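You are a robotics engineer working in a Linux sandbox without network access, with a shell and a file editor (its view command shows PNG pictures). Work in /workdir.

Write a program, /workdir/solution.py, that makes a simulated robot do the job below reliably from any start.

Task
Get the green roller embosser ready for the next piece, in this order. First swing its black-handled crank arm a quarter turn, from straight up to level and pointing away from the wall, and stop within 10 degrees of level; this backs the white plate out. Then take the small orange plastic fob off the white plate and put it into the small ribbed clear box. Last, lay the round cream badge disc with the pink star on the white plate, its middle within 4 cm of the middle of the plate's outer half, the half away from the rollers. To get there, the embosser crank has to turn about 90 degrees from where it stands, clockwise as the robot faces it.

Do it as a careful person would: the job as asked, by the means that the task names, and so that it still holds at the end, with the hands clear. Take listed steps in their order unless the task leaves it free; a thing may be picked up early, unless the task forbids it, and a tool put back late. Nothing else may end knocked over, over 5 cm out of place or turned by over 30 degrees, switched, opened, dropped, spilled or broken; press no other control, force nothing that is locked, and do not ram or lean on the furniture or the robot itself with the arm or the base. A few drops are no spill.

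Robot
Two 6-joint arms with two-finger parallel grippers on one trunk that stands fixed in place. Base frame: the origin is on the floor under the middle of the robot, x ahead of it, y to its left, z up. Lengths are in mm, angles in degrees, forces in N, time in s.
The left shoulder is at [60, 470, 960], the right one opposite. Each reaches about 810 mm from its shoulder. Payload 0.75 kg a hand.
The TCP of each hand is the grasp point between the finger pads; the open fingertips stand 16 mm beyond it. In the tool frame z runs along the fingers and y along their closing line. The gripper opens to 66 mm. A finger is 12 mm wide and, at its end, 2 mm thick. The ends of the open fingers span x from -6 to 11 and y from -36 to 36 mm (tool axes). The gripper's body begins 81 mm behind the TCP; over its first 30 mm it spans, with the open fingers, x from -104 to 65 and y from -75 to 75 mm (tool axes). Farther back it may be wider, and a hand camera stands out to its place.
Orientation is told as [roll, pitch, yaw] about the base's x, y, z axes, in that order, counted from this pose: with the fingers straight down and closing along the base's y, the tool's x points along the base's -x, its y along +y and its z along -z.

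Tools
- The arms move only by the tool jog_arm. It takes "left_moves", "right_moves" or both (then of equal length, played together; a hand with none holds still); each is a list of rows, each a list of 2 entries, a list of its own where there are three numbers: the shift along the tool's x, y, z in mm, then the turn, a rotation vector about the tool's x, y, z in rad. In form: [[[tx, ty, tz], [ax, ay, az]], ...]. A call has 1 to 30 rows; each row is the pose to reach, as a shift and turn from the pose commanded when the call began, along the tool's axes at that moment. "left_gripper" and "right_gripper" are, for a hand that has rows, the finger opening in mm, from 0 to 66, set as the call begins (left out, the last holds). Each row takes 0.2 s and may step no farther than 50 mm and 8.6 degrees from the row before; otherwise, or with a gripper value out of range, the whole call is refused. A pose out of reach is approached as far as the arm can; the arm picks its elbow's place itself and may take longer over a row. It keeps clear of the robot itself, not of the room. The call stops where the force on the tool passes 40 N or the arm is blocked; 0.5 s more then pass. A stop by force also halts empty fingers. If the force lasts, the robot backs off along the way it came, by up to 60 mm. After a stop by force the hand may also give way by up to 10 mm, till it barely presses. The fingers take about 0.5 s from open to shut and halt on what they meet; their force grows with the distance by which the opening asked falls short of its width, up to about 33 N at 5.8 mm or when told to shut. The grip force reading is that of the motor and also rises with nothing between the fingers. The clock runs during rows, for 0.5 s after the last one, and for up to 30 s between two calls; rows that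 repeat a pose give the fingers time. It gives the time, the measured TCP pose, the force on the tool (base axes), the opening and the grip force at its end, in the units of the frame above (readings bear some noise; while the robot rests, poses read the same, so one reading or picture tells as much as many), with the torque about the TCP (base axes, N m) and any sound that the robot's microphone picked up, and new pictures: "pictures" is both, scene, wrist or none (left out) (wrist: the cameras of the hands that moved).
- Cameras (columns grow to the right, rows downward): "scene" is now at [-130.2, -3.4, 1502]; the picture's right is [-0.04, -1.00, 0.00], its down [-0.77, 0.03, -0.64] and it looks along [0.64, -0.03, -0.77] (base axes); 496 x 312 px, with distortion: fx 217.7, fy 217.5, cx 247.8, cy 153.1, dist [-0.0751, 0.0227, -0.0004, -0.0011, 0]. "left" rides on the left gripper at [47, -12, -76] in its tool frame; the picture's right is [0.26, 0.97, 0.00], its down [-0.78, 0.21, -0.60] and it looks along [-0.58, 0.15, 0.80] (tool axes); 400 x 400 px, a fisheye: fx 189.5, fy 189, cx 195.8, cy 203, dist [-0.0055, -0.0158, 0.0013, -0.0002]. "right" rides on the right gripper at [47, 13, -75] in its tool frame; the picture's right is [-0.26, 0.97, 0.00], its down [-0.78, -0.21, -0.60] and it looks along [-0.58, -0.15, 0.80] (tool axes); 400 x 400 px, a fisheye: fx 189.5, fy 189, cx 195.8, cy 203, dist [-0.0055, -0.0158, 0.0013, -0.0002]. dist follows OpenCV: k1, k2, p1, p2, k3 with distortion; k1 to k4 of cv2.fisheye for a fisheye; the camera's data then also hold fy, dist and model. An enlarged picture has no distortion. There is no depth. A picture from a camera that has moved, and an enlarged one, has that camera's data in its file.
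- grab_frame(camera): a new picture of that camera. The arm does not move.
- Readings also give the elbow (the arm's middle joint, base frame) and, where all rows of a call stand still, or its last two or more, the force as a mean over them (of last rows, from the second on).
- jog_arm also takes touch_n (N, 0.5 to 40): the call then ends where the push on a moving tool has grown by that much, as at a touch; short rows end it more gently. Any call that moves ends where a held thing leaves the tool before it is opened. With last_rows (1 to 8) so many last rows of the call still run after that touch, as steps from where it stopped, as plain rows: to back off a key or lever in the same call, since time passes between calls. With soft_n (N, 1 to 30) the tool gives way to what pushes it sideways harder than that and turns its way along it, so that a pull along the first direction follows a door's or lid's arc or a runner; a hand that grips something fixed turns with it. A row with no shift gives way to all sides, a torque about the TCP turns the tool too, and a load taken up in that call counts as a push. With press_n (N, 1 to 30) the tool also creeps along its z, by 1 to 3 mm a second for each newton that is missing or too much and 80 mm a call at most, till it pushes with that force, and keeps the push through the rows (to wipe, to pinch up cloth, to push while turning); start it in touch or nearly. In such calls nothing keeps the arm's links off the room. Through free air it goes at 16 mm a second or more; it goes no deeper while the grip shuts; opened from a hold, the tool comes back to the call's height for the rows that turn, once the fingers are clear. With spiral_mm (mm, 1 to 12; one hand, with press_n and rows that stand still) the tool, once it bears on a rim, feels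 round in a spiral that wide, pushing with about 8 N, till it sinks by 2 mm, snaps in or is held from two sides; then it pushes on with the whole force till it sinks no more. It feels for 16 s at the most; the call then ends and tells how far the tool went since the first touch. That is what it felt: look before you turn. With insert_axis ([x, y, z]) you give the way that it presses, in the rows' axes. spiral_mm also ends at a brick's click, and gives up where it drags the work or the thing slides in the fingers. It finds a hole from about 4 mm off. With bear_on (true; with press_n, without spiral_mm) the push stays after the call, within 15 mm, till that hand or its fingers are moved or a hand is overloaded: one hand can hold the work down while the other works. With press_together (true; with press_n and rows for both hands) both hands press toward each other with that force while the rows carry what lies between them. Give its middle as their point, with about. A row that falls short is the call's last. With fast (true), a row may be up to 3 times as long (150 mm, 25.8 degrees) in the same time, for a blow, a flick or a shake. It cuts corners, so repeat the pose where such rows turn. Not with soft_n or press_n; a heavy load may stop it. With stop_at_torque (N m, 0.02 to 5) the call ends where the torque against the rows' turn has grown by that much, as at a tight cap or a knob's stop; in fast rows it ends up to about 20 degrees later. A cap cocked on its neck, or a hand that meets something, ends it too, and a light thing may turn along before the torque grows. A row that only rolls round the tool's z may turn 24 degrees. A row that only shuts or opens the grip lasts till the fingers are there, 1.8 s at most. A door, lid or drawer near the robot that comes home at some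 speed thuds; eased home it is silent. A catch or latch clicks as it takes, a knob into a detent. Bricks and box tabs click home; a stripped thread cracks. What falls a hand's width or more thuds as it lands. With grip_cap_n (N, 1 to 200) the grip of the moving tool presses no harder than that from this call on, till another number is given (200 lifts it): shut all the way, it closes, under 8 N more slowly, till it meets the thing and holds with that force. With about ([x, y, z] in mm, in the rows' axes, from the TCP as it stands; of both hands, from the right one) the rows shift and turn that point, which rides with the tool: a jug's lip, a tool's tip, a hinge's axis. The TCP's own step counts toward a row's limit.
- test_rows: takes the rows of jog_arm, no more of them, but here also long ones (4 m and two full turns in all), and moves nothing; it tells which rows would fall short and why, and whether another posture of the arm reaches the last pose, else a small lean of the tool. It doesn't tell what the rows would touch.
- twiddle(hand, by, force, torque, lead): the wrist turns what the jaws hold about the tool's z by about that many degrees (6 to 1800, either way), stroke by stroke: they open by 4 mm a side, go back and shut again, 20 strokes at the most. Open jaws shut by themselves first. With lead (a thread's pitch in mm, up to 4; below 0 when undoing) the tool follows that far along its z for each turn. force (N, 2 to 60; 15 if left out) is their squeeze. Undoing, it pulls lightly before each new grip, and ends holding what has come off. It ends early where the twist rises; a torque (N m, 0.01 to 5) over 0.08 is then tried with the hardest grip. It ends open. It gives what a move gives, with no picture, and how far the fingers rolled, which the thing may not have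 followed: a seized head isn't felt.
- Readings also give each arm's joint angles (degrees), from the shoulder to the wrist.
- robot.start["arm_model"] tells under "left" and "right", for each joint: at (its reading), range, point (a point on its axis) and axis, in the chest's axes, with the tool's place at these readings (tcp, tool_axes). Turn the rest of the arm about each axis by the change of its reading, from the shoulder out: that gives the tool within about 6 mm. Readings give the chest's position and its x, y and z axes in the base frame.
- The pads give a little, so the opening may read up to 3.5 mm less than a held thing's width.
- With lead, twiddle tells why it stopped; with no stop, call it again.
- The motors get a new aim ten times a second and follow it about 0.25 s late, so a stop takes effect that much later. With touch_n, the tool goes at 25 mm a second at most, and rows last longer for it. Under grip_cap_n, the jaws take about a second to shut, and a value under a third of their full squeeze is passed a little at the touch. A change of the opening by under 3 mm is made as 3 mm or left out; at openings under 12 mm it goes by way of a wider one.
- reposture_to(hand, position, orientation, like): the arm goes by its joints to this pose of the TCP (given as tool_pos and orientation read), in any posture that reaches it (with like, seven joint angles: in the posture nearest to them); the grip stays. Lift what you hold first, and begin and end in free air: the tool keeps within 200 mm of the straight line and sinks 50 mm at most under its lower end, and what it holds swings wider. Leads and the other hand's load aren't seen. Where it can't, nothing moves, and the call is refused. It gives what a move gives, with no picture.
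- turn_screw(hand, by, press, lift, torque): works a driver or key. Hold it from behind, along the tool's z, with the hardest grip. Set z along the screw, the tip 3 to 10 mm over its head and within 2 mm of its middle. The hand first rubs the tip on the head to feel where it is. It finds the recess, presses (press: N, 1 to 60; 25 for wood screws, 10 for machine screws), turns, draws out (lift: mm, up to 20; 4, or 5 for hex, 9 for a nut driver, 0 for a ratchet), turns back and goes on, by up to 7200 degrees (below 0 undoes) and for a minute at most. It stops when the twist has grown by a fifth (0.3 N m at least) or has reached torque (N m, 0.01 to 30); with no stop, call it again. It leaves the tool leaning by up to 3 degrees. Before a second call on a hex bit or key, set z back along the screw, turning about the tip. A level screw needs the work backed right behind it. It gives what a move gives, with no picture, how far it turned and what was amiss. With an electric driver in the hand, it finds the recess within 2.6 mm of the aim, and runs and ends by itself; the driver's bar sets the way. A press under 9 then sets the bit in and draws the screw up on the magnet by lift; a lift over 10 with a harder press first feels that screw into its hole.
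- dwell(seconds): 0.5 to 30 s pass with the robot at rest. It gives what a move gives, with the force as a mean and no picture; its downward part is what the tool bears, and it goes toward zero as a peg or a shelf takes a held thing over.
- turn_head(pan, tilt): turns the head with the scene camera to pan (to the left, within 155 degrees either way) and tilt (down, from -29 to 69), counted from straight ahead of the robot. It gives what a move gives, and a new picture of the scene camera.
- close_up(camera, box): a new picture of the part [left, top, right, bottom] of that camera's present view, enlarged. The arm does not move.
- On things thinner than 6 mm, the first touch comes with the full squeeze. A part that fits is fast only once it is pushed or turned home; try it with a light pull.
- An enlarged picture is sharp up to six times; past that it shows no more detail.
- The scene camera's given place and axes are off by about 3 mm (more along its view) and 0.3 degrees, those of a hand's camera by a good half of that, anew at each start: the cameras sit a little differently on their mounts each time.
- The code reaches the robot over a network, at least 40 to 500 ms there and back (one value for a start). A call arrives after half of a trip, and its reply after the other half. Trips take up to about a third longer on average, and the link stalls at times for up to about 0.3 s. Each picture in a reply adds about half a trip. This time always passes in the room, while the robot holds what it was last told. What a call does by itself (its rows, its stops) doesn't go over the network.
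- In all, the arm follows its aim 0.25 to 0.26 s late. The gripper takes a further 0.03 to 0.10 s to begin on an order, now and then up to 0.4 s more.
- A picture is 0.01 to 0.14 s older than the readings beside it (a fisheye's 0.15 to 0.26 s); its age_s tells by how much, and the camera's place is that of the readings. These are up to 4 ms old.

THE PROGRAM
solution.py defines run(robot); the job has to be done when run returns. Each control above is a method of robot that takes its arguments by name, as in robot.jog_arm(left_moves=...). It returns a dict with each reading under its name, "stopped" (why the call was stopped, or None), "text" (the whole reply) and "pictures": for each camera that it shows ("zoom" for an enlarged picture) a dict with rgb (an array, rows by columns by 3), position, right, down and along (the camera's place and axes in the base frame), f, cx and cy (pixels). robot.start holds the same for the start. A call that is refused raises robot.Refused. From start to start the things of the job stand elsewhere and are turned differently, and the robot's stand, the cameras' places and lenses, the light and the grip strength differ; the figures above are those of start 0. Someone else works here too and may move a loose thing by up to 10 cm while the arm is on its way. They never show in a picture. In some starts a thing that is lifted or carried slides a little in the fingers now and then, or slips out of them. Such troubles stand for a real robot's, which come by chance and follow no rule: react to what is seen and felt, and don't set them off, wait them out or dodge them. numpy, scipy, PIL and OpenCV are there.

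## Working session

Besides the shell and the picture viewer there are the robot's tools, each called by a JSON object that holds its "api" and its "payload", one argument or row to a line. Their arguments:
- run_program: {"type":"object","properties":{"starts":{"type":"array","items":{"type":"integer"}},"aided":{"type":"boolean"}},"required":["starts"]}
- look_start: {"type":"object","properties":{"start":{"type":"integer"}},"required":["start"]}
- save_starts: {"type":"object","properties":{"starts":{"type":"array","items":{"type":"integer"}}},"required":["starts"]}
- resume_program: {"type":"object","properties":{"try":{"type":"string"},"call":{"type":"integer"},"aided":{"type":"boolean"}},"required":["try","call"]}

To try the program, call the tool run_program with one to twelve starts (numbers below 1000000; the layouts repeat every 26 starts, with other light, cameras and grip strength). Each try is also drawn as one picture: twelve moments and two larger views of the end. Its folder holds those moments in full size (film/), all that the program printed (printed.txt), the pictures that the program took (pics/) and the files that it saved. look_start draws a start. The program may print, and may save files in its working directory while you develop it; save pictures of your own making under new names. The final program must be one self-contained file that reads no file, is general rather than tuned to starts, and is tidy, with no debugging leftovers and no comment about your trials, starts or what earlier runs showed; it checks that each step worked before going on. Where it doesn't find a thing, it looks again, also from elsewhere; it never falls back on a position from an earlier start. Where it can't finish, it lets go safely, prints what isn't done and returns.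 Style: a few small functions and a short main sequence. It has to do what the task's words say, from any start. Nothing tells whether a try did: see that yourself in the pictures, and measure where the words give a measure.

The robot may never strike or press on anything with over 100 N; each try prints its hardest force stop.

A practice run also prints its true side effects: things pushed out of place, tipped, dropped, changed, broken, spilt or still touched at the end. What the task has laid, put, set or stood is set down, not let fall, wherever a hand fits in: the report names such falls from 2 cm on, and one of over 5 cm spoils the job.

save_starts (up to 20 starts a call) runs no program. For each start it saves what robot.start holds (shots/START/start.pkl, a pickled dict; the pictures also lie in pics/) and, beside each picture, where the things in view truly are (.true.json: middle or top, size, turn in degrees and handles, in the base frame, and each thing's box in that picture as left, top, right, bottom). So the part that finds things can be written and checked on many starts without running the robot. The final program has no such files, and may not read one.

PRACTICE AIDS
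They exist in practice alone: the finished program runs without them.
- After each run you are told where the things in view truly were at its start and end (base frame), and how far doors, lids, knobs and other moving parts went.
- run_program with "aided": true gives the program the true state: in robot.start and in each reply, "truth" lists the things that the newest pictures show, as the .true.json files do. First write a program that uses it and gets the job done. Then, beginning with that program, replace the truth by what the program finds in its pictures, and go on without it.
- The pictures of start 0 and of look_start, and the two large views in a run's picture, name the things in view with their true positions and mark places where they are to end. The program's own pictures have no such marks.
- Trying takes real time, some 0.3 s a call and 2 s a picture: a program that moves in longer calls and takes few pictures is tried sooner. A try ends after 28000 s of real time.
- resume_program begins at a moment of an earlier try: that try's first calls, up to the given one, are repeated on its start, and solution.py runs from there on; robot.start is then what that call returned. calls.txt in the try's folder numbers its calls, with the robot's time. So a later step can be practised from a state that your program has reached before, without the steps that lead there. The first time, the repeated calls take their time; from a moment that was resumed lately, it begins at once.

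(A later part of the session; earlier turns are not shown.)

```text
truly, at the end (base frame, mm): embosser crank middle [501.0, 250.0, 977.0], turned to 180.0 degrees (shut 0.0, open 720.0); prepaid fob middle [370.0, 145.0, 835.0], turned -90.0 degrees; ribbed clear box middle [440.0, -25.0, 825.0], turned -90.0 degrees; printed badge front middle [280.0, -20.0, 802.0], turned -90.0 degrees; embosser platen top top [370.0, 195.0, 831.0], turned 0.0 degrees; greeting card middle [630.0, 40.0, 800.0], turned 0.0 degrees; embosser platen middle [370.0, 195.0, 826.0], slid to 55.0 (shut 0.0, open 220.0); embosser roller middle [370.0, 250.0, 853.0], turned to 143.2 degrees (shut 0.0, open 360.0); greeting card middle [630.0, 180.0, 800.0], turned 0.0 degrees; glitter shaker middle [598.0, 584.0, 1278.0], turned 3.0 degrees; bird drawing pouch middle [850.0, 50.0, 800.0], turned 0.0 degrees; glitter shaker middle [641.0, 584.0, 1278.0], turned 13.0 degrees; taped case of key rings middle [570.0, 655.0, 1310.0], turned 0.0 degrees
truly, parts that move: embosser crank turns from 0 (shut) to 720 (open) degrees: 180 at the start, 180 to 180 on the way, 180 at the end; embosser platen slides from 0 (shut) to 220 (open) mm: 55 at the start, 55 to 55 on the way, 55 at the end; embosser roller turns from 0 (shut) to 360 (open) degrees: 143.2 at the start, 143.2 to 143.2 on the way, 143.2 at the end
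5 -0.5] rot [0.5 0.1 0.2] f [-18.8  19.7  -4.8] w 65.9 q [48.4, 40.8, 0.0, 52.8, 12.1, 73.6, -43.6] stop None
       [('prepaid f', [370.0, 145.0, 835.0]), ('ribbed cl', [440.0, -25.0, 825.0]), ('printed b', [280.0, -20.0, 802.0])]
box2 t=20.4 cmd [440. -25. 890.] err [1.7 3.7 1.1] rot [0.4 0.1 0.1] f [-22.5  26.5  -3.5] w 65.9 q [48.5, 53.2, 0.0, 38.7, 12.0, 75.0, -43.2] stop None
       [('prepaid f', [370.0, 145.0, 835.0]), ('ribbed cl', [440.0, -25.0, 825.0]), ('printed b', [280.0, -20.0, 802.0])]
badge t=22.8 cmd [285. -10. 930.] err [  3.    1.  -19.7] rot [ 1.8  0.5 -0. ] f [ 13.  -25.7  -0.9] w 65.9 q [64.7, 40.4, 0.0, 57.2, -0.4, 84.2, 4.7] stop None
       [('prepaid f', [370.0, 145.0, 835.0]), ('ribbed cl', [440.0, -25.0, 825.0]), ('printed b', [280.0, -20.0, 802.0])]
badge2 t=24.5 cmd [280. -20. 870.] err [ 2.5 -1.8  4.9] rot [-0.3 -0.5  0. ] f [ 2.7 -4.5  5.6] w 65.9 q [65.8, 42.3, 0.0, 60.6, -0.4, 76.6, 5.9] stop None
       [('prepaid f', [370.0, 145.0, 835.0]), ('ribbed cl', [440.0, -25.0, 825.0]), ('printed b', [280.0, -20.0, 802.0])]
badge3 t=26.1 cmd [280. -20. 835.] err [ 2.6 -3.1  6.7] rot [-0.3 -0.5  0. ] f [ 2.1 -4.4  6.1] w 65.9 q [65.9, 44.7, 0.0, 62.8, -0.4, 72.2, 5.9] stop None
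       [('prepaid f', [370.0, 145.0, 835.0]), ('ribbed cl', [440.0, -25.0, 825.0]), ('printed b', [280.0, -20.0, 802.0])]
 t=28.8 cmd [ 280.   50. 1080.] err [  0.3  -2.4 -17.9] rot [2.2 0.7 0.1] f [-0.4  0.8 -9. ] w 65.9 q [62.6, 27.5, 0.0, 50.3, -0.4, 104.5, 2.6] stop None
 t=31.7 cmd [ 280.  360. 1160.] err [ 2.6  0.1 -3.4] rot [-0.1  0.3  0.1] f [11.2 -7.9  9.1] w 65.9 q [26.1, -18.0, 0.0, 90.0, 0.3, 108.3, 26.2] stop None
rover t=35.1 cmd [ 340.  -10. 1060.] err [ 2.1 -1.5 -2.2] rot [-0.8 -0.2 -0.5] f [-14.7 -25.  -13.4] w 65.9 q [58.5, 33.7, 0.0, 41.2, -0.4, 95.7, -1.2] stop None
       [('prepaid f', [370.0, 145.0, 835.0]), ('ribbed cl', [440.0, -25.0, 825.0]), ('printed b', [280.0, -20.0, 802.0])]
rfob t=37.4 cmd [370. 110. 910.] err [ 0.  -4.3 -5.6] rot [-1.4 -0.1  0. ] f [-16.3 -22.8   0. ] w 65.9 q [56.8, 49.9, 0.0, 46.0, 18.8, 59.1, -39.4] stop None
       [('prepaid f', [370.0, 145.0, 835.0]), ('ribbed cl', [440.0, -25.0, 825.0]), ('printed b', [280.0, -20.0, 802.0])]
rbox t=39.5 cmd [440. -25. 900.] err [-0.8 -0.6 -4.1] rot [-0.4 -0.   0.1] f [-14.4 -17.3  -2. ] w 65.9 q [48.5, 51.7, 0.0, 39.1, 3.0, 85.8, -41.7] stop None
       [('prepaid f', [370.0, 145.0, 835.0]), ('ribbed cl', [440.0, -25.0, 825.0]), ('printed b', [280.0, -20.0, 802.0])]

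start 8: the program ran to its end; ended at 29 s after 25 calls; force stops 0; side effects: none; picture: runs/008_start8/film.png
truly, at the start (base frame, mm): embosser crank middle [551.0, 250.0, 977.0], turned to 180.0 degrees (shut 0.0, open 720.0); prepaid fob middle [420.0, 145.0, 835.0], turned -90.0 degrees; ribbed clear box middle [490.0, -25.0, 825.0], turned -90.0 degrees; printed badge front middle [330.0, -20.0, 802.0], turned -90.0 degrees; embosser platen top top [420.0, 195.0, 831.0], turned 0.0 degrees; glitter shaker middle [560.0, 584.0, 1278.0], turned 8.0 degrees; glitter shaker middle [603.0, 584.0, 1278.0], turned 0.0 degrees; glitter shaker middle [648.0, 584.0, 1278.0], turned 3.0 degrees; taped case of key rings middle [620.0, 655.0, 1310.0], turned 0.0 degrees; embosser roller middle [420.0, 250.0, 853.0], turned to 143.2 degrees (shut 0.0, open 360.0); glitter shaker middle [691.0, 584.0, 1278.0], turned 13.0 degrees; embosser platen middle [420.0, 195.0, 826.0], slid to 55.0 (shut 0.0, open 220.0)
truly, at the end (base frame, mm): embosser crank middle [551.0, 250.0, 977.0], turned to 180.0 degrees (shut 0.0, open 720.0); prepaid fob middle [420.0, 145.0, 835.0], turned -90.0 degrees; ribbed clear box middle [442.0, -19.0, 825.0], turned -77.0 degrees; printed badge front middle [330.0, -20.0, 802.0], turned -90.0 degrees; embosser platen top top [420.0, 195.0, 831.0], turned 0.0 degrees; embosser roller middle [420.0, 250.0, 853.0], turned to 143.2 degrees (shut 0.0, open 360.0); embosser platen middle [420.0, 195.0, 826.0], slid to 55.0 (shut 0.0, open 220.0)
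truly, parts that move: embosser crank turns from 0 (shut) to 720 (open) degrees: 180 at the start, 180 to 180 on the way, 180 at the end; embosser roller turns from 0 (shut) to 360 (open) degrees: 143.2 at the start, 143.2 to 143.2 on the way, 143.2 at the end; embosser platen slides from 0 (shut) to 220 (open) mm: 55 at the start, 55 to 55 on the way, 55 at the end
0.8] rot [0.6 0.3 0.1] f [-6.7  2.6  0.1] w 66.0 q [11.5, 9.7, 0.0, 89.3, 32.3, 51.5, 5.7] stop None
       [('prepaid f', [420.0, 145.0, 835.0]), ('ribbed cl', [490.0, -25.0, 825.0]), ('printed b', [330.0, -20.0, 802.0])]
over2 t=13.0 cmd [ 420.  120. 1080.] err [ 0.2  0.5 -0.8] rot [ 0.5 -0.1  0.3] f [-21.4  21.5 -16.6] w 66.0 q [44.3, 35.8, 0.0, 32.5, -0.5, 111.9, -45.6] stop None
       [('prepaid f', [420.0, 145.0, 835.0]), ('ribbed cl', [490.0, -25.0, 825.0]), ('printed b', [330.0, -20.0, 802.0])]
fob t=15.0 cmd [420. 115. 910.] err [ 1.6  0.4 -5. ] rot [ 0.8  0.1 -0.1] f [ 7.4 -7.8  4.5] w 66.0 q [44.7, 34.0, 0.0, 69.6, -0.6, 77.0, -45.4] stop None
       [('prepaid f', [420.0, 145.0, 835.0]), ('ribbed cl', [490.0, -25.0, 825.0]), ('printed b', [330.0, -20.0, 802.0])]
box t=16.9 cmd [470.   5. 940.] err [ 0.8  1.8 -4.8] rot [ 1.1  0.3 -0.4] f [-20.2  17.8  -2.2] w 66.0 q [41.4, 43.9, 0.0, 51.1, 24.3, 66.5, -55.1] stop None
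       [('prepaid f', [420.0, 145.0, 835.0]), ('ribbed cl', [490.0, -25.0, 825.0]), ('printed b', [330.0, -20.0, 802.0])]
box2 t=18.3 cmd [490. -25. 890.] err [ 2.8  1.  -3. ] rot [ 0.7  0.1 -0.2] f [-26.   24.2  -2.3] w 66.0 q [42.2, 57.8, 0.0, 34.1, 23.7, 68.7, -52.9] stop None
       [('prepaid f', [420.0, 145.0, 835.0]), ('ribbed cl', [490.0, -25.0, 825.0]), ('printed b', [330.0, -20.0, 802.0])]
badge t=20.6 cmd [335. -10. 930.] err [ -1.3   2.5 -25. ] rot [ 2.6  0.8 -0.2] f [  7.6 -12.7  -3.4] w 66.0 q [60.4, 47.0, 0.0, 46.1, -0.5, 89.5, 0.2] stop None
       [('prepaid f', [420.0, 145.0, 835.0]), ('ribbed cl', [442.0, -19.0, 825.0]), ('printed b', [330.0, -20.0, 802.0])]
badge2 t=22.0 cmd [330. -20. 870.] err [2.9 1.5 1.1] rot [ 0.4 -0.5 -0. ] f [ 3.9 -4.   6. ] w 66.0 q [61.0, 48.2, 0.0, 50.3, -0.6, 81.6, 1.0] stop None
       [('prepaid f', [420.0, 145.0, 835.0]), ('ribbed cl', [442.0, -19.0, 825.0]), ('printed b', [330.0, -20.0, 802.0])]
badge3 t=23.3 cmd [330. -20. 835.] err [ 1.4  1.4 -2.1] rot [ 0.3 -0.4 -0. ] f [ 2.8 -4.8  6.2] w 66.0 q [61.1, 50.2, 0.0, 54.0, -0.6, 76.0, 1.2] stop None
       [('prepaid f', [420.0, 145.0, 835.0]), ('ribbed cl', [442.0, -19.0, 825.0]), ('printed b', [330.0, -20.0, 802.0])]
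 t=25.8 cmd [ 330.   50. 1080.] err [  1.5  -1.6 -13.1] rot [ 1.5  0.4 -0. ] f [ -9.5  13.5 -12.7] w 66.0 q [57.4, 35.7, 0.0, 35.3, -0.5, 110.5, -2.8] stop None
 t=28.5 cmd [ 280.  360. 1160.] err [ 4.3 -2.2  0.1] rot [ 0.6  0.4 -0.2] f [ 5.9 -4.4  2.2] w 66.0 q [26.8, -17.1, 0.0, 88.5, -0.3, 109.2, 26.5] stop None

start 9: the program ran to its end; ended at 35 s after 25 calls; force stops 0; side effects: none; picture: runs/008_start9/film.png
truly, at the start (base frame, mm): embosser crank middle [551.0, 300.0, 977.0], turned to 180.0 degrees (shut 0.0, open 720.0); prepaid fob middle [420.0, 195.0, 835.0], turned -90.0 degrees; ribbed clear box middle [490.0, 25.0, 825.0], turned -90.0 degrees; printed badge front middle [330.0, 30.0, 802.0], turned -90.0 degrees; embosser platen top top [420.0, 245.0, 831.0], turned 0.0 degrees; embosser platen middle [420.0, 245.0, 826.0], slid to 55.0 (shut 0.0, open 220.0)
truly, at the end (base frame, mm): embosser crank middle [551.0, 300.0, 977.0], turned to 180.0 degrees (shut 0.0, open 720.0); prepaid fob middle [420.0, 195.0, 835.0], turned -90.0 degrees; ribbed clear box middle [486.0, 25.0, 825.0], turned -90.0 degrees; printed badge front middle [330.0, 30.0, 802.0], turned -90.0 degrees; embosser platen top top [420.0, 245.0, 831.0], turned 0.0 degrees; embosser platen middle [420.0, 245.0, 826.0], slid to 55.0 (shut 0.0, open 220.0); glitter shaker middle [560.0, 634.0, 1278.0], turned 8.0 degrees; glitter shaker middle [603.0, 634.0, 1278.0], turned 0.0 degrees
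truly, parts that move: embosser crank turns from 0 (shut) to 720 (open) degrees: 180 at the start, 180 to 180 on the way, 180 at the end; embosser platen slides from 0 (shut) to 220 (open) mm: 55 at the start, 55 to 55 on the way, 55 at the end; embosser roller turns from 0 (shut) to 360 (open) degrees: 143.2 at the start, 143.2 to 143.2 on the way, 143.2 at the end
48.3] err [-0.8  0.9  1.9] rot [-0.3 -0.   0.1] f [3.5 1.7 6.9] w 66.1 q [4.4, 8.4, 0.0, 91.3, 36.9, 54.5, -2.4] stop None
       [('prepaid f', [420.0, 195.0, 835.0]), ('ribbed cl', [490.0, 25.0, 825.0]), ('printed b', [330.0, 30.0, 802.0])]
over2 t=15.4 cmd [ 420.  170. 1080.] err [-0.6  4.4  1.8] rot [-0.   0.1  0.5] f [-17.3  14.7 -12.5] w 66.1 q [39.4, 23.4, 0.0, 53.0, 0.0, 103.6, -50.1] stop None
       [('prepaid f', [420.0, 195.0, 835.0]), ('ribbed cl', [490.0, 25.0, 825.0]), ('printed b', [330.0, 30.0, 802.0])]
fob t=18.0 cmd [420. 165. 910.] err [4.3 0.4 2.8] rot [-0.2 -0.2  0. ] f [ 2.7 -1.7  5.8] w 66.1 q [39.9, 26.5, 0.0, 80.8, 0.0, 72.4, -50.1] stop None
       [('prepaid f', [420.0, 195.0, 835.0]), ('ribbed cl', [490.0, 25.0, 825.0]), ('printed b', [330.0, 30.0, 802.0])]
box t=20.4 cmd [470.  55. 940.] err [ 2.9  3.2 -0.2] rot [ 0.3 -0.1  0. ] f [ 4.9 -3.9  5.2] w 66.1 q [40.4, 41.2, 0.0, 52.0, 13.7, 75.5, -51.7] stop None
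       [('prepaid f', [420.0, 195.0, 835.0]), ('ribbed cl', [490.0, 25.0, 825.0]), ('printed b', [330.0, 30.0, 802.0])]
box2 t=22.4 cmd [490.  25. 890.] err [ 2.9  0.1 -2.7] rot [ 0.2 -0.  -0. ] f [-25.7  21.1  -2.4] w 66.1 q [41.5, 54.4, 0.0, 37.2, 13.6, 76.8, -50.3] stop None
       [('prepaid f', [420.0, 195.0, 835.0]), ('ribbed cl', [490.0, 25.0, 825.0]), ('printed b', [330.0, 30.0, 802.0])]
badge t=25.1 cmd [335.  40. 930.] err [  1.8  -0.4 -18.7] rot [ 1.7  0.6 -0.1] f [ 14.  -21.2  -1.1] w 66.1 q [57.4, 35.8, 0.0, 65.2, -0.4, 80.8, -2.7] stop None
       [('prepaid f', [420.0, 195.0, 835.0]), ('ribbed cl', [486.0, 25.0, 825.0]), ('printed b', [330.0, 30.0, 802.0])]
badge2 t=27.1 cmd [330.  30. 870.] err [ 1.5 -1.4  3.5] rot [-0.1 -0.5 -0.1] f [ 2.3 -1.9  6.1] w 66.1 q [58.5, 37.6, 0.0, 69.5, -0.4, 72.6, -1.4] stop None
       [('prepaid f', [420.0, 195.0, 835.0]), ('ribbed cl', [486.0, 25.0, 825.0]), ('printed b', [330.0, 30.0, 802.0])]
badge3 t=28.9 cmd [330.  30. 835.] err [ 2.1 -2.3  1.8] rot [-0.2 -0.6 -0.1] f [ 2.6 -3.3  4.7] w 66.1 q [58.6, 40.4, 0.0, 71.7, -0.4, 67.4, -1.5] stop None
       [('prepaid f', [420.0, 195.0, 835.0]), ('ribbed cl', [486.0, 25.0, 825.0]), ('printed b', [330.0, 30.0, 802.0])]
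 t=31.9 cmd [ 330.  100. 1080.] err [  3.4  -4.  -13.6] rot [ 1.9  1.  -0. ] f [-1.7  0.3 -7.9] w 66.1 q [53.9, 23.9, 0.0, 55.3, -0.3, 102.9, -6.1] stop None
 t=34.7 cmd [ 280.  360. 1160.] err [ 6.1 -2.8 -4. ] rot [ 0.1  0.6 -0.3] f [11.9 -5.9  9.5] w 66.1 q [26.4, -17.1, 0.0, 89.3, 0.2, 108.4, 26.1] stop None

start 10: the program ran to its end; ended at 58 s after 31 calls; force stops 0; side effects: none; picture: runs/008_start10/film.png
truly, at the start (base frame, mm): embosser crank middle [501.0, 200.0, 977.0], turned to 180.0 degrees (shut 0.0, open 720.0); prepaid fob middle [370.0, 95.0, 835.0], turned -90.0 degrees; ribbed clear box middle [440.0, -75.0, 825.0], turned -90.0 degrees; printed badge front middle [280.0, -70.0, 802.0], turned -90.0 degrees; embosser platen top top [370.0, 145.0, 831.0], turned 0.0 degrees; glitter shaker middle [510.0, 534.0, 1278.0], turned 8.0 degrees; glitter shaker middle [553.0, 534.0, 1278.0], turned 0.0 degrees; glitter shaker middle [598.0, 534.0, 1278.0], turned 3.0 degrees; taped case of key rings middle [570.0, 605.0, 1310.0], turned 0.0 degrees; glitter shaker middle [641.0, 534.0, 1278.0], turned 13.0 degrees; embosser roller middle [370.0, 200.0, 853.0], turned to 143.2 degrees (shut 0.0, open 360.0); glitter shaker middle [699.0, 532.0, 1278.0], turned 12.0 degrees
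truly, at the end (base frame, mm): embosser crank middle [501.0, 200.0, 977.0], turned to 180.0 degrees (shut 0.0, open 720.0); prepaid fob middle [370.0, 95.0, 835.0], turned -90.0 degrees; ribbed clear box middle [523.0, -73.0, 825.0], turned -92.0 degrees; printed badge front middle [280.0, -70.0, 802.0], turned -90.0 degrees; embosser platen top top [370.0, 145.0, 831.0], turned 0.0 degrees; greeting card middle [630.0, -10.0, 800.0], turned 0.0 degrees; embosser platen middle [370.0, 145.0, 826.0], slid to 55.0 (shut 0.0, open 220.0); embosser roller middle [370.0, 200.0, 853.0], turned to 143.2 degrees (shut 0.0, open 360.0); greeting card middle [630.0, 130.0, 800.0], turned 0.0 degrees; glitter shaker middle [510.0, 534.0, 1278.0], turned 8.0 degrees; glitter shaker middle [553.0, 534.0, 1278.0], turned 0.0 degrees; glitter shaker middle [598.0, 534.0, 1278.0], turned 3.0 degrees; taped case of key rings middle [570.0, 605.0, 1310.0], turned 0.0 degrees; glitter shaker middle [641.0, 534.0, 1278.0], turned 13.0 degrees; bird drawing pouch middle [850.0, 0.0, 800.0], turned 0.0 degrees
truly, parts that move: embosser crank turns from 0 (shut) to 720 (open) degrees: 180 at the start, 180 to 180 on the way, 180 at the end; embosser roller turns from 0 (shut) to 360 (open) degrees: 143.2 at the start, 143.2 to 143.2 on the way, 143.2 at the end; embosser platen slides from 0 (shut) to 220 (open) mm: 55 at the start, 55 to 55 on the way, 55 at the end
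[-1.3  2.  -8.2] rot [1.4 0.3 0.1] f [-16.7  19.1  -2.4] w 65.9 q [48.9, 43.0, 0.0, 53.6, 22.6, 61.5, -48.0] stop None
       [('prepaid f', [370.0, 95.0, 835.0]), ('ribbed cl', [440.0, -75.0, 825.0]), ('printed b', [280.0, -70.0, 802.0])]
box2 t=29.1 cmd [440. -75. 890.] err [ 2.6  3.7 -6.6] rot [1.  0.  0.2] f [-21.3  25.9  -2.9] w 65.9 q [48.9, 56.3, 0.0, 38.0, 22.1, 63.2, -47.1] stop None
       [('prepaid f', [370.0, 95.0, 835.0]), ('ribbed cl', [523.0, -73.0, 825.0]), ('printed b', [280.0, -70.0, 802.0])]
badge t=32.9 cmd [285. -60. 930.] err [ 3.7  2.7 -4.7] rot [ 1.  -0.3 -0. ] f [-11.6  30.1  -6.6] w 65.9 q [66.8, 55.4, 0.0, 26.3, -0.6, 99.2, 6.6] stop None
       [('prepaid f', [370.0, 95.0, 835.0]), ('ribbed cl', [523.0, -73.0, 825.0]), ('printed b', [280.0, -70.0, 802.0])]
badge2 t=35.8 cmd [280. -70. 870.] err [ 3.8  0.9 -0.3] rot [ 0.6 -0.5  0.1] f [ 3.2 -5.2  5.5] w 65.9 q [67.7, 57.6, 0.0, 32.7, -0.6, 90.2, 7.7] stop None
       [('prepaid f', [370.0, 95.0, 835.0]), ('ribbed cl', [523.0, -73.0, 825.0]), ('printed b', [280.0, -70.0, 802.0])]
badge3 t=38.5 cmd [280. -70. 835.] err [3.7 1.  0.2] rot [ 0.6 -0.5  0.1] f [ 3.4 -6.7  4.9] w 65.9 q [67.7, 58.4, 0.0, 37.7, -0.6, 84.4, 7.8] stop None
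       [('prepaid f', [370.0, 95.0, 835.0]), ('ribbed cl', [523.0, -73.0, 825.0]), ('printed b', [280.0, -70.0, 802.0])]
 t=42.1 cmd [ 280.    0. 1080.] err [ -2.   -2.8 -16.4] rot [ 1.  -0.2 -0. ] f [-6.5 12.1 -4.3] w 65.9 q [65.5, 46.4, 0.0, 15.9, -0.7, 118.7, 5.1] stop None
 t=45.9 cmd [ 280.  360. 1160.] err [  1.8  -5.  -14. ] rot [0.4 0.  0.1] f [ 8.8 -6.1  6.7] w 65.9 q [27.7, -18.4, 0.0, 92.5, -0.3, 106.1, 27.6] stop None
rover t=49.6 cmd [ 340.  -60. 1060.] err [-1.9 -2.8 -2.9] rot [-0.9 -0.2 -0.3] f [-10.4 -18.4  -9.7] w 65.9 q [55.6, 20.9, 0.0, 62.3, 0.0, 87.4, -4.1] stop None
       [('prepaid f', [370.0, 95.0, 835.0]), ('ribbed cl', [523.0, -73.0, 825.0]), ('printed b', [280.0, -70.0, 802.0])]
rfob t=53.0 cmd [370.  60. 910.] err [ 1.  -5.6 -5.3] rot [-1.4 -0.2 -0.4] f [-15.  -23.4  -1.3] w 65.9 q [56.4, 47.6, 0.0, 46.7, 9.3, 71.9, -35.1] stop None
       [('prepaid f', [370.0, 95.0, 835.0]), ('ribbed cl', [523.0, -73.0, 825.0]), ('printed b', [280.0, -70.0, 802.0])]
rbox t=56.3 cmd [440. -75. 900.] err [ -3.6  -1.8 -22.2] rot [-2.1  1.4  0.2] f [ 1.2  1.1 -6.9] w 65.9 q [45.1, 42.7, 0.0, 59.4, 3.1, 76.9, -45.7] stop None
       [('prepaid f', [370.0, 95.0, 835.0]), ('ribbed cl', [523.0, -73.0, 825.0]), ('printed b', [280.0, -70.0, 802.0])]

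start 13: the program ran to its end; ended at 31 s after 25 calls; force stops 0; side effects: none; picture: runs/008_start13/film.png
truly, at the start (base frame, mm): embosser crank middle [551.0, 350.0, 977.0], turned to 180.0 degrees (shut 0.0, open 720.0); prepaid fob middle [420.0, 245.0, 835.0], turned -90.0 degrees; ribbed clear box middle [490.0, 75.0, 825.0], turned -90.0 degrees; printed badge front middle [330.0, 80.0, 802.0], turned -90.0 degrees; embosser platen top top [420.0, 295.0, 831.0], turned 0.0 degrees; embosser platen middle [420.0, 295.0, 826.0], slid to 55.0 (shut 0.0, open 220.0)
truly, at the end (base frame, mm): embosser crank middle [551.0, 350.0, 977.0], turned to 180.0 degrees (shut 0.0, open 720.0); prepaid fob middle [420.0, 245.0, 835.0], turned -90.0 degrees; ribbed clear box middle [490.0, 75.0, 825.0], turned -90.0 degrees; printed badge front middle [330.0, 80.0, 802.0], turned -90.0 degrees; embosser platen top top [420.0, 295.0, 831.0], turned 0.0 degrees; embosser platen middle [420.0, 295.0, 826.0], slid to 55.0 (shut 0.0, open 220.0); glitter shaker middle [560.0, 684.0, 1278.0], turned 8.0 degrees
truly, parts that move: embosser crank turns from 0 (shut) to 720 (open) degrees: 180 at the start, 180 to 180 on the way, 180 at the end; embosser platen slides from 0 (shut) to 220 (open) mm: 55 at the start, 55 to 55 on the way, 55 at the end
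8.3] err [-1.7 -0.7  5.6] rot [-0.2 -0.4  0.1] f [2.3 1.1 6.5] w 66.0 q [-2.5, 7.8, 0.0, 91.5, 39.1, 58.8, -8.7] stop None
       [('prepaid f', [420.0, 245.0, 835.0]), ('ribbed cl', [490.0, 75.0, 825.0]), ('printed b', [330.0, 80.0, 802.0])]
over2 t=14.0 cmd [ 420.  220. 1080.] err [-1.7  1.4  0.7] rot [-0.1 -0.   0.5] f [-16.9  12.1 -10.8] w 66.0 q [34.7, 16.0, 0.0, 64.7, 0.1, 99.3, -54.8] stop None
       [('prepaid f', [420.0, 245.0, 835.0]), ('ribbed cl', [490.0, 75.0, 825.0]), ('printed b', [330.0, 80.0, 802.0])]
fob t=16.3 cmd [420. 215. 910.] err [-0.9 -0.8  5.1] rot [-0.4 -0.3  0.2] f [1.4 0.  5.9] w 66.0 q [35.4, 20.1, 0.0, 90.7, 0.1, 68.8, -54.4] stop None
       [('prepaid f', [420.0, 245.0, 835.0]), ('ribbed cl', [490.0, 75.0, 825.0]), ('printed b', [330.0, 80.0, 802.0])]
box t=18.5 cmd [470. 105. 940.] err [ 0.8  1.2 -1.2] rot [ 0.4  0.2 -0.2] f [-21.6  18.4  -5.5] w 66.0 q [40.2, 40.2, 0.0, 52.2, 3.6, 84.8, -50.2] stop None
       [('prepaid f', [420.0, 245.0, 835.0]), ('ribbed cl', [490.0, 75.0, 825.0]), ('printed b', [330.0, 80.0, 802.0])]
box2 t=20.3 cmd [490.  75. 890.] err [-0.8  1.7 -1.4] rot [ 0.4  0.2 -0.2] f [-24.9  23.   -4.2] w 66.0 q [41.3, 51.8, 0.0, 40.4, 3.6, 85.1, -49.2] stop None
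       [('prepaid f', [420.0, 245.0, 835.0]), ('ribbed cl', [490.0, 75.0, 825.0]), ('printed b', [330.0, 80.0, 802.0])]
badge t=22.7 cmd [335.  90. 930.] err [  0.2  -0.3 -15.7] rot [ 1.6  1.  -0.2] f [ 14.2 -17.4  -0.4] w 66.0 q [54.2, 26.9, 0.0, 79.9, -0.1, 75.2, -6.1] stop None
       [('prepaid f', [420.0, 245.0, 835.0]), ('ribbed cl', [490.0, 75.0, 825.0]), ('printed b', [330.0, 80.0, 802.0])]
badge2 t=24.4 cmd [330.  80. 870.] err [ 1.5 -2.4  2.8] rot [-0.3 -0.3 -0.3] f [ 2.3 -2.3  5.6] w 66.0 q [55.4, 29.7, 0.0, 83.6, -0.1, 66.4, -4.9] stop None
       [('prepaid f', [420.0, 245.0, 835.0]), ('ribbed cl', [490.0, 75.0, 825.0]), ('printed b', [330.0, 80.0, 802.0])]
badge3 t=26.0 cmd [330.  80. 835.] err [ 0.8 -2.   4.1] rot [-0.3 -0.3 -0.3] f [ 2.5 -2.8  5.8] w 66.0 q [55.4, 32.4, 0.0, 85.9, -0.1, 61.3, -4.9] stop None
       [('prepaid f', [420.0, 245.0, 835.0]), ('ribbed cl', [490.0, 75.0, 825.0]), ('printed b', [330.0, 80.0, 802.0])]
 t=28.7 cmd [ 330.  150. 1080.] err [  0.7  -2.7 -16.3] rot [ 1.7  1.2 -0.2] f [-1.2  0.1 -9.7] w 66.0 q [50.1, 13.8, 0.0, 71.2, -0.2, 97.1, -10.1] stop None
 t=31.4 cmd [ 280.  360. 1160.] err [ 4.1 -2.5 -1.7] rot [ 0.1  0.3 -0.3] f [11.  -5.8  9.1] w 66.0 q [26.6, -17.4, 0.0, 89.1, 0.1, 108.6, 26.3] stop None
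```

```bash
cd /workdir; ls; ls dev runs; cat dev/see.py; cat dev/lib0.py
```

```text
dev
pics
runs
shots
solution.py
start0
dev:
a.png
all.pkl
all2.pkl
b.png
e1.py
e2.py
e3.py
e4.py
geo.py
lib0.py
m0.png
m1.png
m2.png
mont.py
see.py
show.py
summ.py
t1.py
t2.py
t3.py
t4.py
trk.py

runs:
002_start1
004_start0
005_start0
005_start2
005_start9
006_start0
006_start3
006_start8
007_start2
008_start0
008_start1
008_start10
008_start13
008_start3
008_start5
008_start6
008_start7
008_start8
008_start9
"""Turns the embosser's crank level, puts the fob into the box and lays the badge on the plate.

Lengths are in mm, angles in degrees. The work is planned in the embosser's frame: origin on the
bench under the rollers, x along them towards the crank, y against the plate's way out, z up.
The head camera finds that frame; the hand cameras tell where each hand truly is in it.
"""
import cv2
import numpy as np
from scipy import ndimage
from scipy.optimize import least_squares
from scipy.spatial import ConvexHull
from scipy.spatial.transform import Rotation

X, Y, Z = np.eye(3)


class Failed(Exception):
    """A step cannot be finished."""


def turn(vector):
    """Rotation matrix of a rotation vector in degrees."""
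    return Rotation.from_rotvec(vector, degrees=True).as_matrix()


def turn_between(start, end):
    """Rotation vector in degrees that takes one orientation to the other."""
    return Rotation.from_matrix(end @ start.T).as_rotvec(degrees=True)


def unit(vectors):
    return vectors / (np.linalg.norm(vectors, axis=-1, keepdims=True) + 1e-9)


# ---------------------------------------------------------------- shapes

def solid(*levels):
    """Corners of a convex solid stacked from rounded rectangles (half x, half y, radius, z)."""
    angles = np.radians(np.arange(7.5, 360, 15))
    c, s = np.cos(angles), np.sin(angles)
    return np.vstack([np.c_[np.sign(c) * (hx - r) + r * c, np.sign(s) * (hy - r) + r * s, z + 0 * c]
                      for hx, hy, r, z in levels])


class Part:
    """A convex shape of one colour. Its pose is x, y, z and an angle about its axis."""

    def __init__(self, corners, colour, pose=(0, 0, 0, 0), axis=Z):
        self.corners, self.colour, self.axis = corners, colour, axis
        self.pose = np.array(pose, float)

    def outside(self, local, pose=None):
        pose = self.pose if pose is None else pose
        return local @ turn(pose[3] * self.axis).T + pose[:3]

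    def inside(self, points, pose=None):
        pose = self.pose if pose is None else pose
        return (points - pose[:3]) @ turn(pose[3] * self.axis)

    def outline(self, eye, pose):
        """Points on the silhouette seen from eye, and points just beyond it, in the part's axes."""
        eye = self.inside(eye, pose)
        rays = self.corners - eye
        ahead = unit(np.clip(eye, self.corners.min(0), self.corners.max(0)) - eye)
        across = np.linalg.svd(ahead[None])[2][1:]
        ring = self.corners[ConvexHull(rays @ across.T / (rays @ ahead)[:, None]).vertices]
        edges = np.roll(ring, -1, 0) - ring
        lengths = np.linalg.norm(edges, axis=1)
        ends = np.cumsum(lengths)
        along = np.arange(0, ends[-1], min(ends[-1] / 60, 8))
        k = np.searchsorted(ends, along)
        points = ring[k] + edges[k] * (1 - (ends[k] - along) / lengths[k])[:, None]
        normals = unit(np.cross(edges[k], points - eye))
        normals *= np.sign(np.sum(normals * (points - self.corners.mean(0)), 1))[:, None]
        return points, points + 0.3 * normals

    def hides(self, points, eye):
        way = eye - points + 1e-9
        near, far = (self.corners.min(0) - points) / way, (self.corners.max(0) - points) / way
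        return np.maximum(np.minimum(near, far).max(1), 0) < np.minimum(np.maximum(near, far).min(1), 1)


# ---------------------------------------------------------------- pictures

def colours(rgb):
    """One image for each colour of interest; NaN where the black robot is in the way."""
    image = cv2.GaussianBlur(np.asarray(rgb, np.float32), (0, 0), 0.7)
    r, g, b = image.transpose(2, 0, 1)
    total = r + g + b + 30
    light = np.percentile(total, 80)
    blocked = ndimage.binary_dilation(image.max(2) < 0.1 * light, iterations=2)
    green = 300 * (g - r) / total
    found = {"green": green, "white": -green, "orange": 300 * np.minimum(r - g, g - b) / total,
             "pink": 300 * (r + b - 2 * g) / total, "cream": 300 * (r + g - 1.2 * b) / light,
             "dim": -150 * np.log(total)}
    found = {name: np.where(blocked, np.nan, value) for name, value in found.items()}
    return {**found, "black": -100 * np.minimum(total / light, 0.6)}


class View:
    """A picture whose camera is placed in the embosser's frame."""

    def __init__(self, picture, frame):
        self.lens, self.colours = picture, colours(picture["rgb"])
        self.eye = frame.inside(np.asarray(picture["position"]))
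        self.axes = np.array([picture["right"], picture["down"], picture["along"]]) @ turn(frame.pose[3] * Z)

    def pixels(self, points):
        x, y, z = np.moveaxis((points - self.eye) @ self.axes.T, -1, 0)
        model, k = self.lens.get("model"), self.lens.get("dist")
        if model == "fisheye":
            angle = np.arctan2(np.hypot(x, y), z)
            scale = angle * (1 + k[0] * angle**2 + k[1] * angle**4) / (np.hypot(x, y) + 1e-9)
            scale = np.where(angle < 1.2, scale, 1e3)
        else:
            scale = 1 / np.maximum(z, 1e-3)
            if model == "radial":
                square = (x * x + y * y) * scale**2
                scale = scale * (1 + k[0] * square + k[1] * square**2)
        f = self.lens["f"]
        return np.stack([x * scale * f + self.lens["cx"], y * scale * self.lens.get("fy", f) + self.lens["cy"]], -1)

    def value(self, colour, pixels):
        return ndimage.map_coordinates(self.colours[colour], [pixels[..., 1], pixels[..., 0]], order=1, cval=np.nan)

    def at(self, colour, points):
        return self.value(colour, self.pixels(points))

    def edges(self, colour, points, beyond, span):
        """Where the colour falls most steeply across an outline: (found, pixels, normals)."""
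        start = self.pixels(points)
        normals = unit(self.pixels(beyond) - start)
        steps = np.arange(-span - 1.5, span + 1.6, 0.5)
        values = self.value(colour, start[:, None] + normals[:, None] * steps[:, None])
        fall = np.nan_to_num(values[:, :-4] - values[:, 4:])
        k = fall[:, 1:-1].argmax(1) + 1
        before, peak, after = (fall[np.arange(len(k)), k + d] for d in (-1, 0, 1))
        found = (peak > 6) & (np.minimum(before, after) > 0) & (peak >= np.maximum(before, after))
        offset = steps[k + 2] + 0.25 * (before - after) / np.minimum(before - 2 * peak + after, -1e-6)
        return found, start + normals * offset[:, None], normals


def fit(view, parts, blocker, pivot, camera_doubt, spans):
    """Moves the camera (about pivot) and the parts till their outlines lie on the picture's edges.

    parts maps each part to the doubt in its pose. Returns the camera's shift and turn, and for
    each part the share of its outline that was matched.
    """
    doubt = np.concatenate([camera_doubt, *parts.values()]).astype(float)
    guess = np.concatenate([np.zeros(6), *(part.pose for part in parts)])
    free, eye, axes = doubt > 0, view.eye, view.axes

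    def apply(step):
        state = guess.copy()
        state[free] += step * doubt[free]
        view.eye, view.axes = pivot + turn(state[3:6]) @ (eye - pivot) + state[:3], axes @ turn(state[3:6]).T
        for part, pose in zip(parts, state[6:].reshape(-1, 4)):
            part.pose = pose
        return state[:3], turn(state[3:6])

    def misses():
        return [np.sum((view.pixels(part.outside(local)) - seen) * normals, 1) for part, local, seen, normals, _ in matches]

    def cost(step, scale):
        apply(step)
        miss = np.concatenate(misses()) / scale
        return np.r_[miss / np.sqrt(1 + miss**2), step]

    step = np.zeros(free.sum())
    for span in spans:
        matches = []
        for part in parts:
            local, beyond = part.outline(view.eye, part.pose)
            found, seen, normals = view.edges(part.colour, part.outside(local), part.outside(beyond), span)
            if part is not blocker:
                found &= ~blocker.hides(part.outside(local), view.eye)
            matches.append((part, local[found], seen[found], normals[found], len(local)))
        step = least_squares(cost, step, args=(span / 2,), diff_step=None, max_nfev=12).x
        correction = apply(step)
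    return correction, {m[0]: np.sum(np.abs(miss) < 1.5) / m[4] for m, miss in zip(matches, misses())}
import numpy as np, pickle, cv2
from scipy.spatial.transform import Rotation as Rot
R0 = np.diag([-1.0, 1.0, -1.0])
LOG = []
def rpy(a): return Rot.from_euler("xyz", a, degrees=True).as_matrix() @ R0
def to_rpy(R): return Rot.from_matrix(R @ R0).as_euler("xyz", degrees=True)
def tool(heading, lean=0.0, lean_to=None):
    """fingers down, looking towards heading; tips leaning towards lean_to"""
    R = Rot.from_euler("z", heading, degrees=True).as_matrix() @ R0
    a = np.radians(heading if lean_to is None else lean_to)
    return Rot.from_rotvec(np.radians(lean) * np.array([np.sin(a), -np.cos(a), 0])).as_matrix() @ R
class Arm:
    def __init__(s, robot, side):
        s.robot, s.side = robot, side
        s.read(robot.start); s.cp, s.cR = s.p.copy(), s.R.copy()
    def read(s, r):
        s.r = r
        s.p = np.array(r[s.side + "_tool_pos"]); s.R = rpy(r[s.side + "_orientation"])
        s.w = r[s.side + "_width"]; s.f = np.array(r[s.side + "_ft_force"]); s.q = r[s.side + "_joint angles"]
    def rows(s, p, R, step=40, hold=0):
        d = s.cR.T @ (np.array(p, float) - s.cp); w = Rot.from_matrix(s.cR.T @ R).as_rotvec()
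        n = int(max(1, np.ceil(np.linalg.norm(d) / step), np.ceil(np.degrees(np.linalg.norm(w)) / 8)))
        return [[(d * k / n).tolist(), (w * k / n).tolist()] for k in list(range(1, n + 1)) + [n] * hold]
    def go(s, p, R, step=40, hold=2, grip=None, tag="", **kw):
        a = {s.side + "_moves": s.rows(p, R, step, hold)}
        if grip is not None: a[s.side + "_gripper"] = grip
        r = s.robot.jog_arm(**a, **kw)
        s.read(r); s.cp, s.cR = np.array(p, float), R
        print(f"{tag} t={r['t']} cmd {np.round(s.cp,1)} err {np.round(s.p - s.cp,1)} rot {np.round(np.degrees(Rot.from_matrix(s.R @ R.T).as_rotvec()),1)} f {s.f} w {s.w} q {s.q} stop {r['stopped']}")
        return r
    def snap(s, tag, zoom=None):
        r = s.robot.grab_frame(camera=s.side)
        LOG.append(dict(tag=tag, side=s.side, p=s.p, R=s.R, q=s.q, w=s.w, cp=s.cp, cR=s.cR, pic=r["pictures"][s.side]))
        return r["pictures"][s.side]
def zoom(robot, cam, box, tag):
    r = robot.close_up(camera=cam, box=[int(v) for v in box])
    LOG.append(dict(tag=tag, side="zoom_" + cam, pic=r["pictures"]["zoom"]))
    return r["pictures"]["zoom"]
def save(robot):
    pickle.dump(dict(log=LOG, truth=robot.start.get("truth"), start=robot.start), open("log.pkl", "wb"))
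def truth(r, name):
    return next(t for t in r["truth"] if t["name"] == name)
def px(pic, P):
    v = (np.atleast_2d(P) - pic["position"]) @ np.array([pic["right"], pic["down"], pic["along"]]).T
    return v[:, :2] / v[:, 2:] * pic["f"] + [pic["cx"], pic["cy"]]
```

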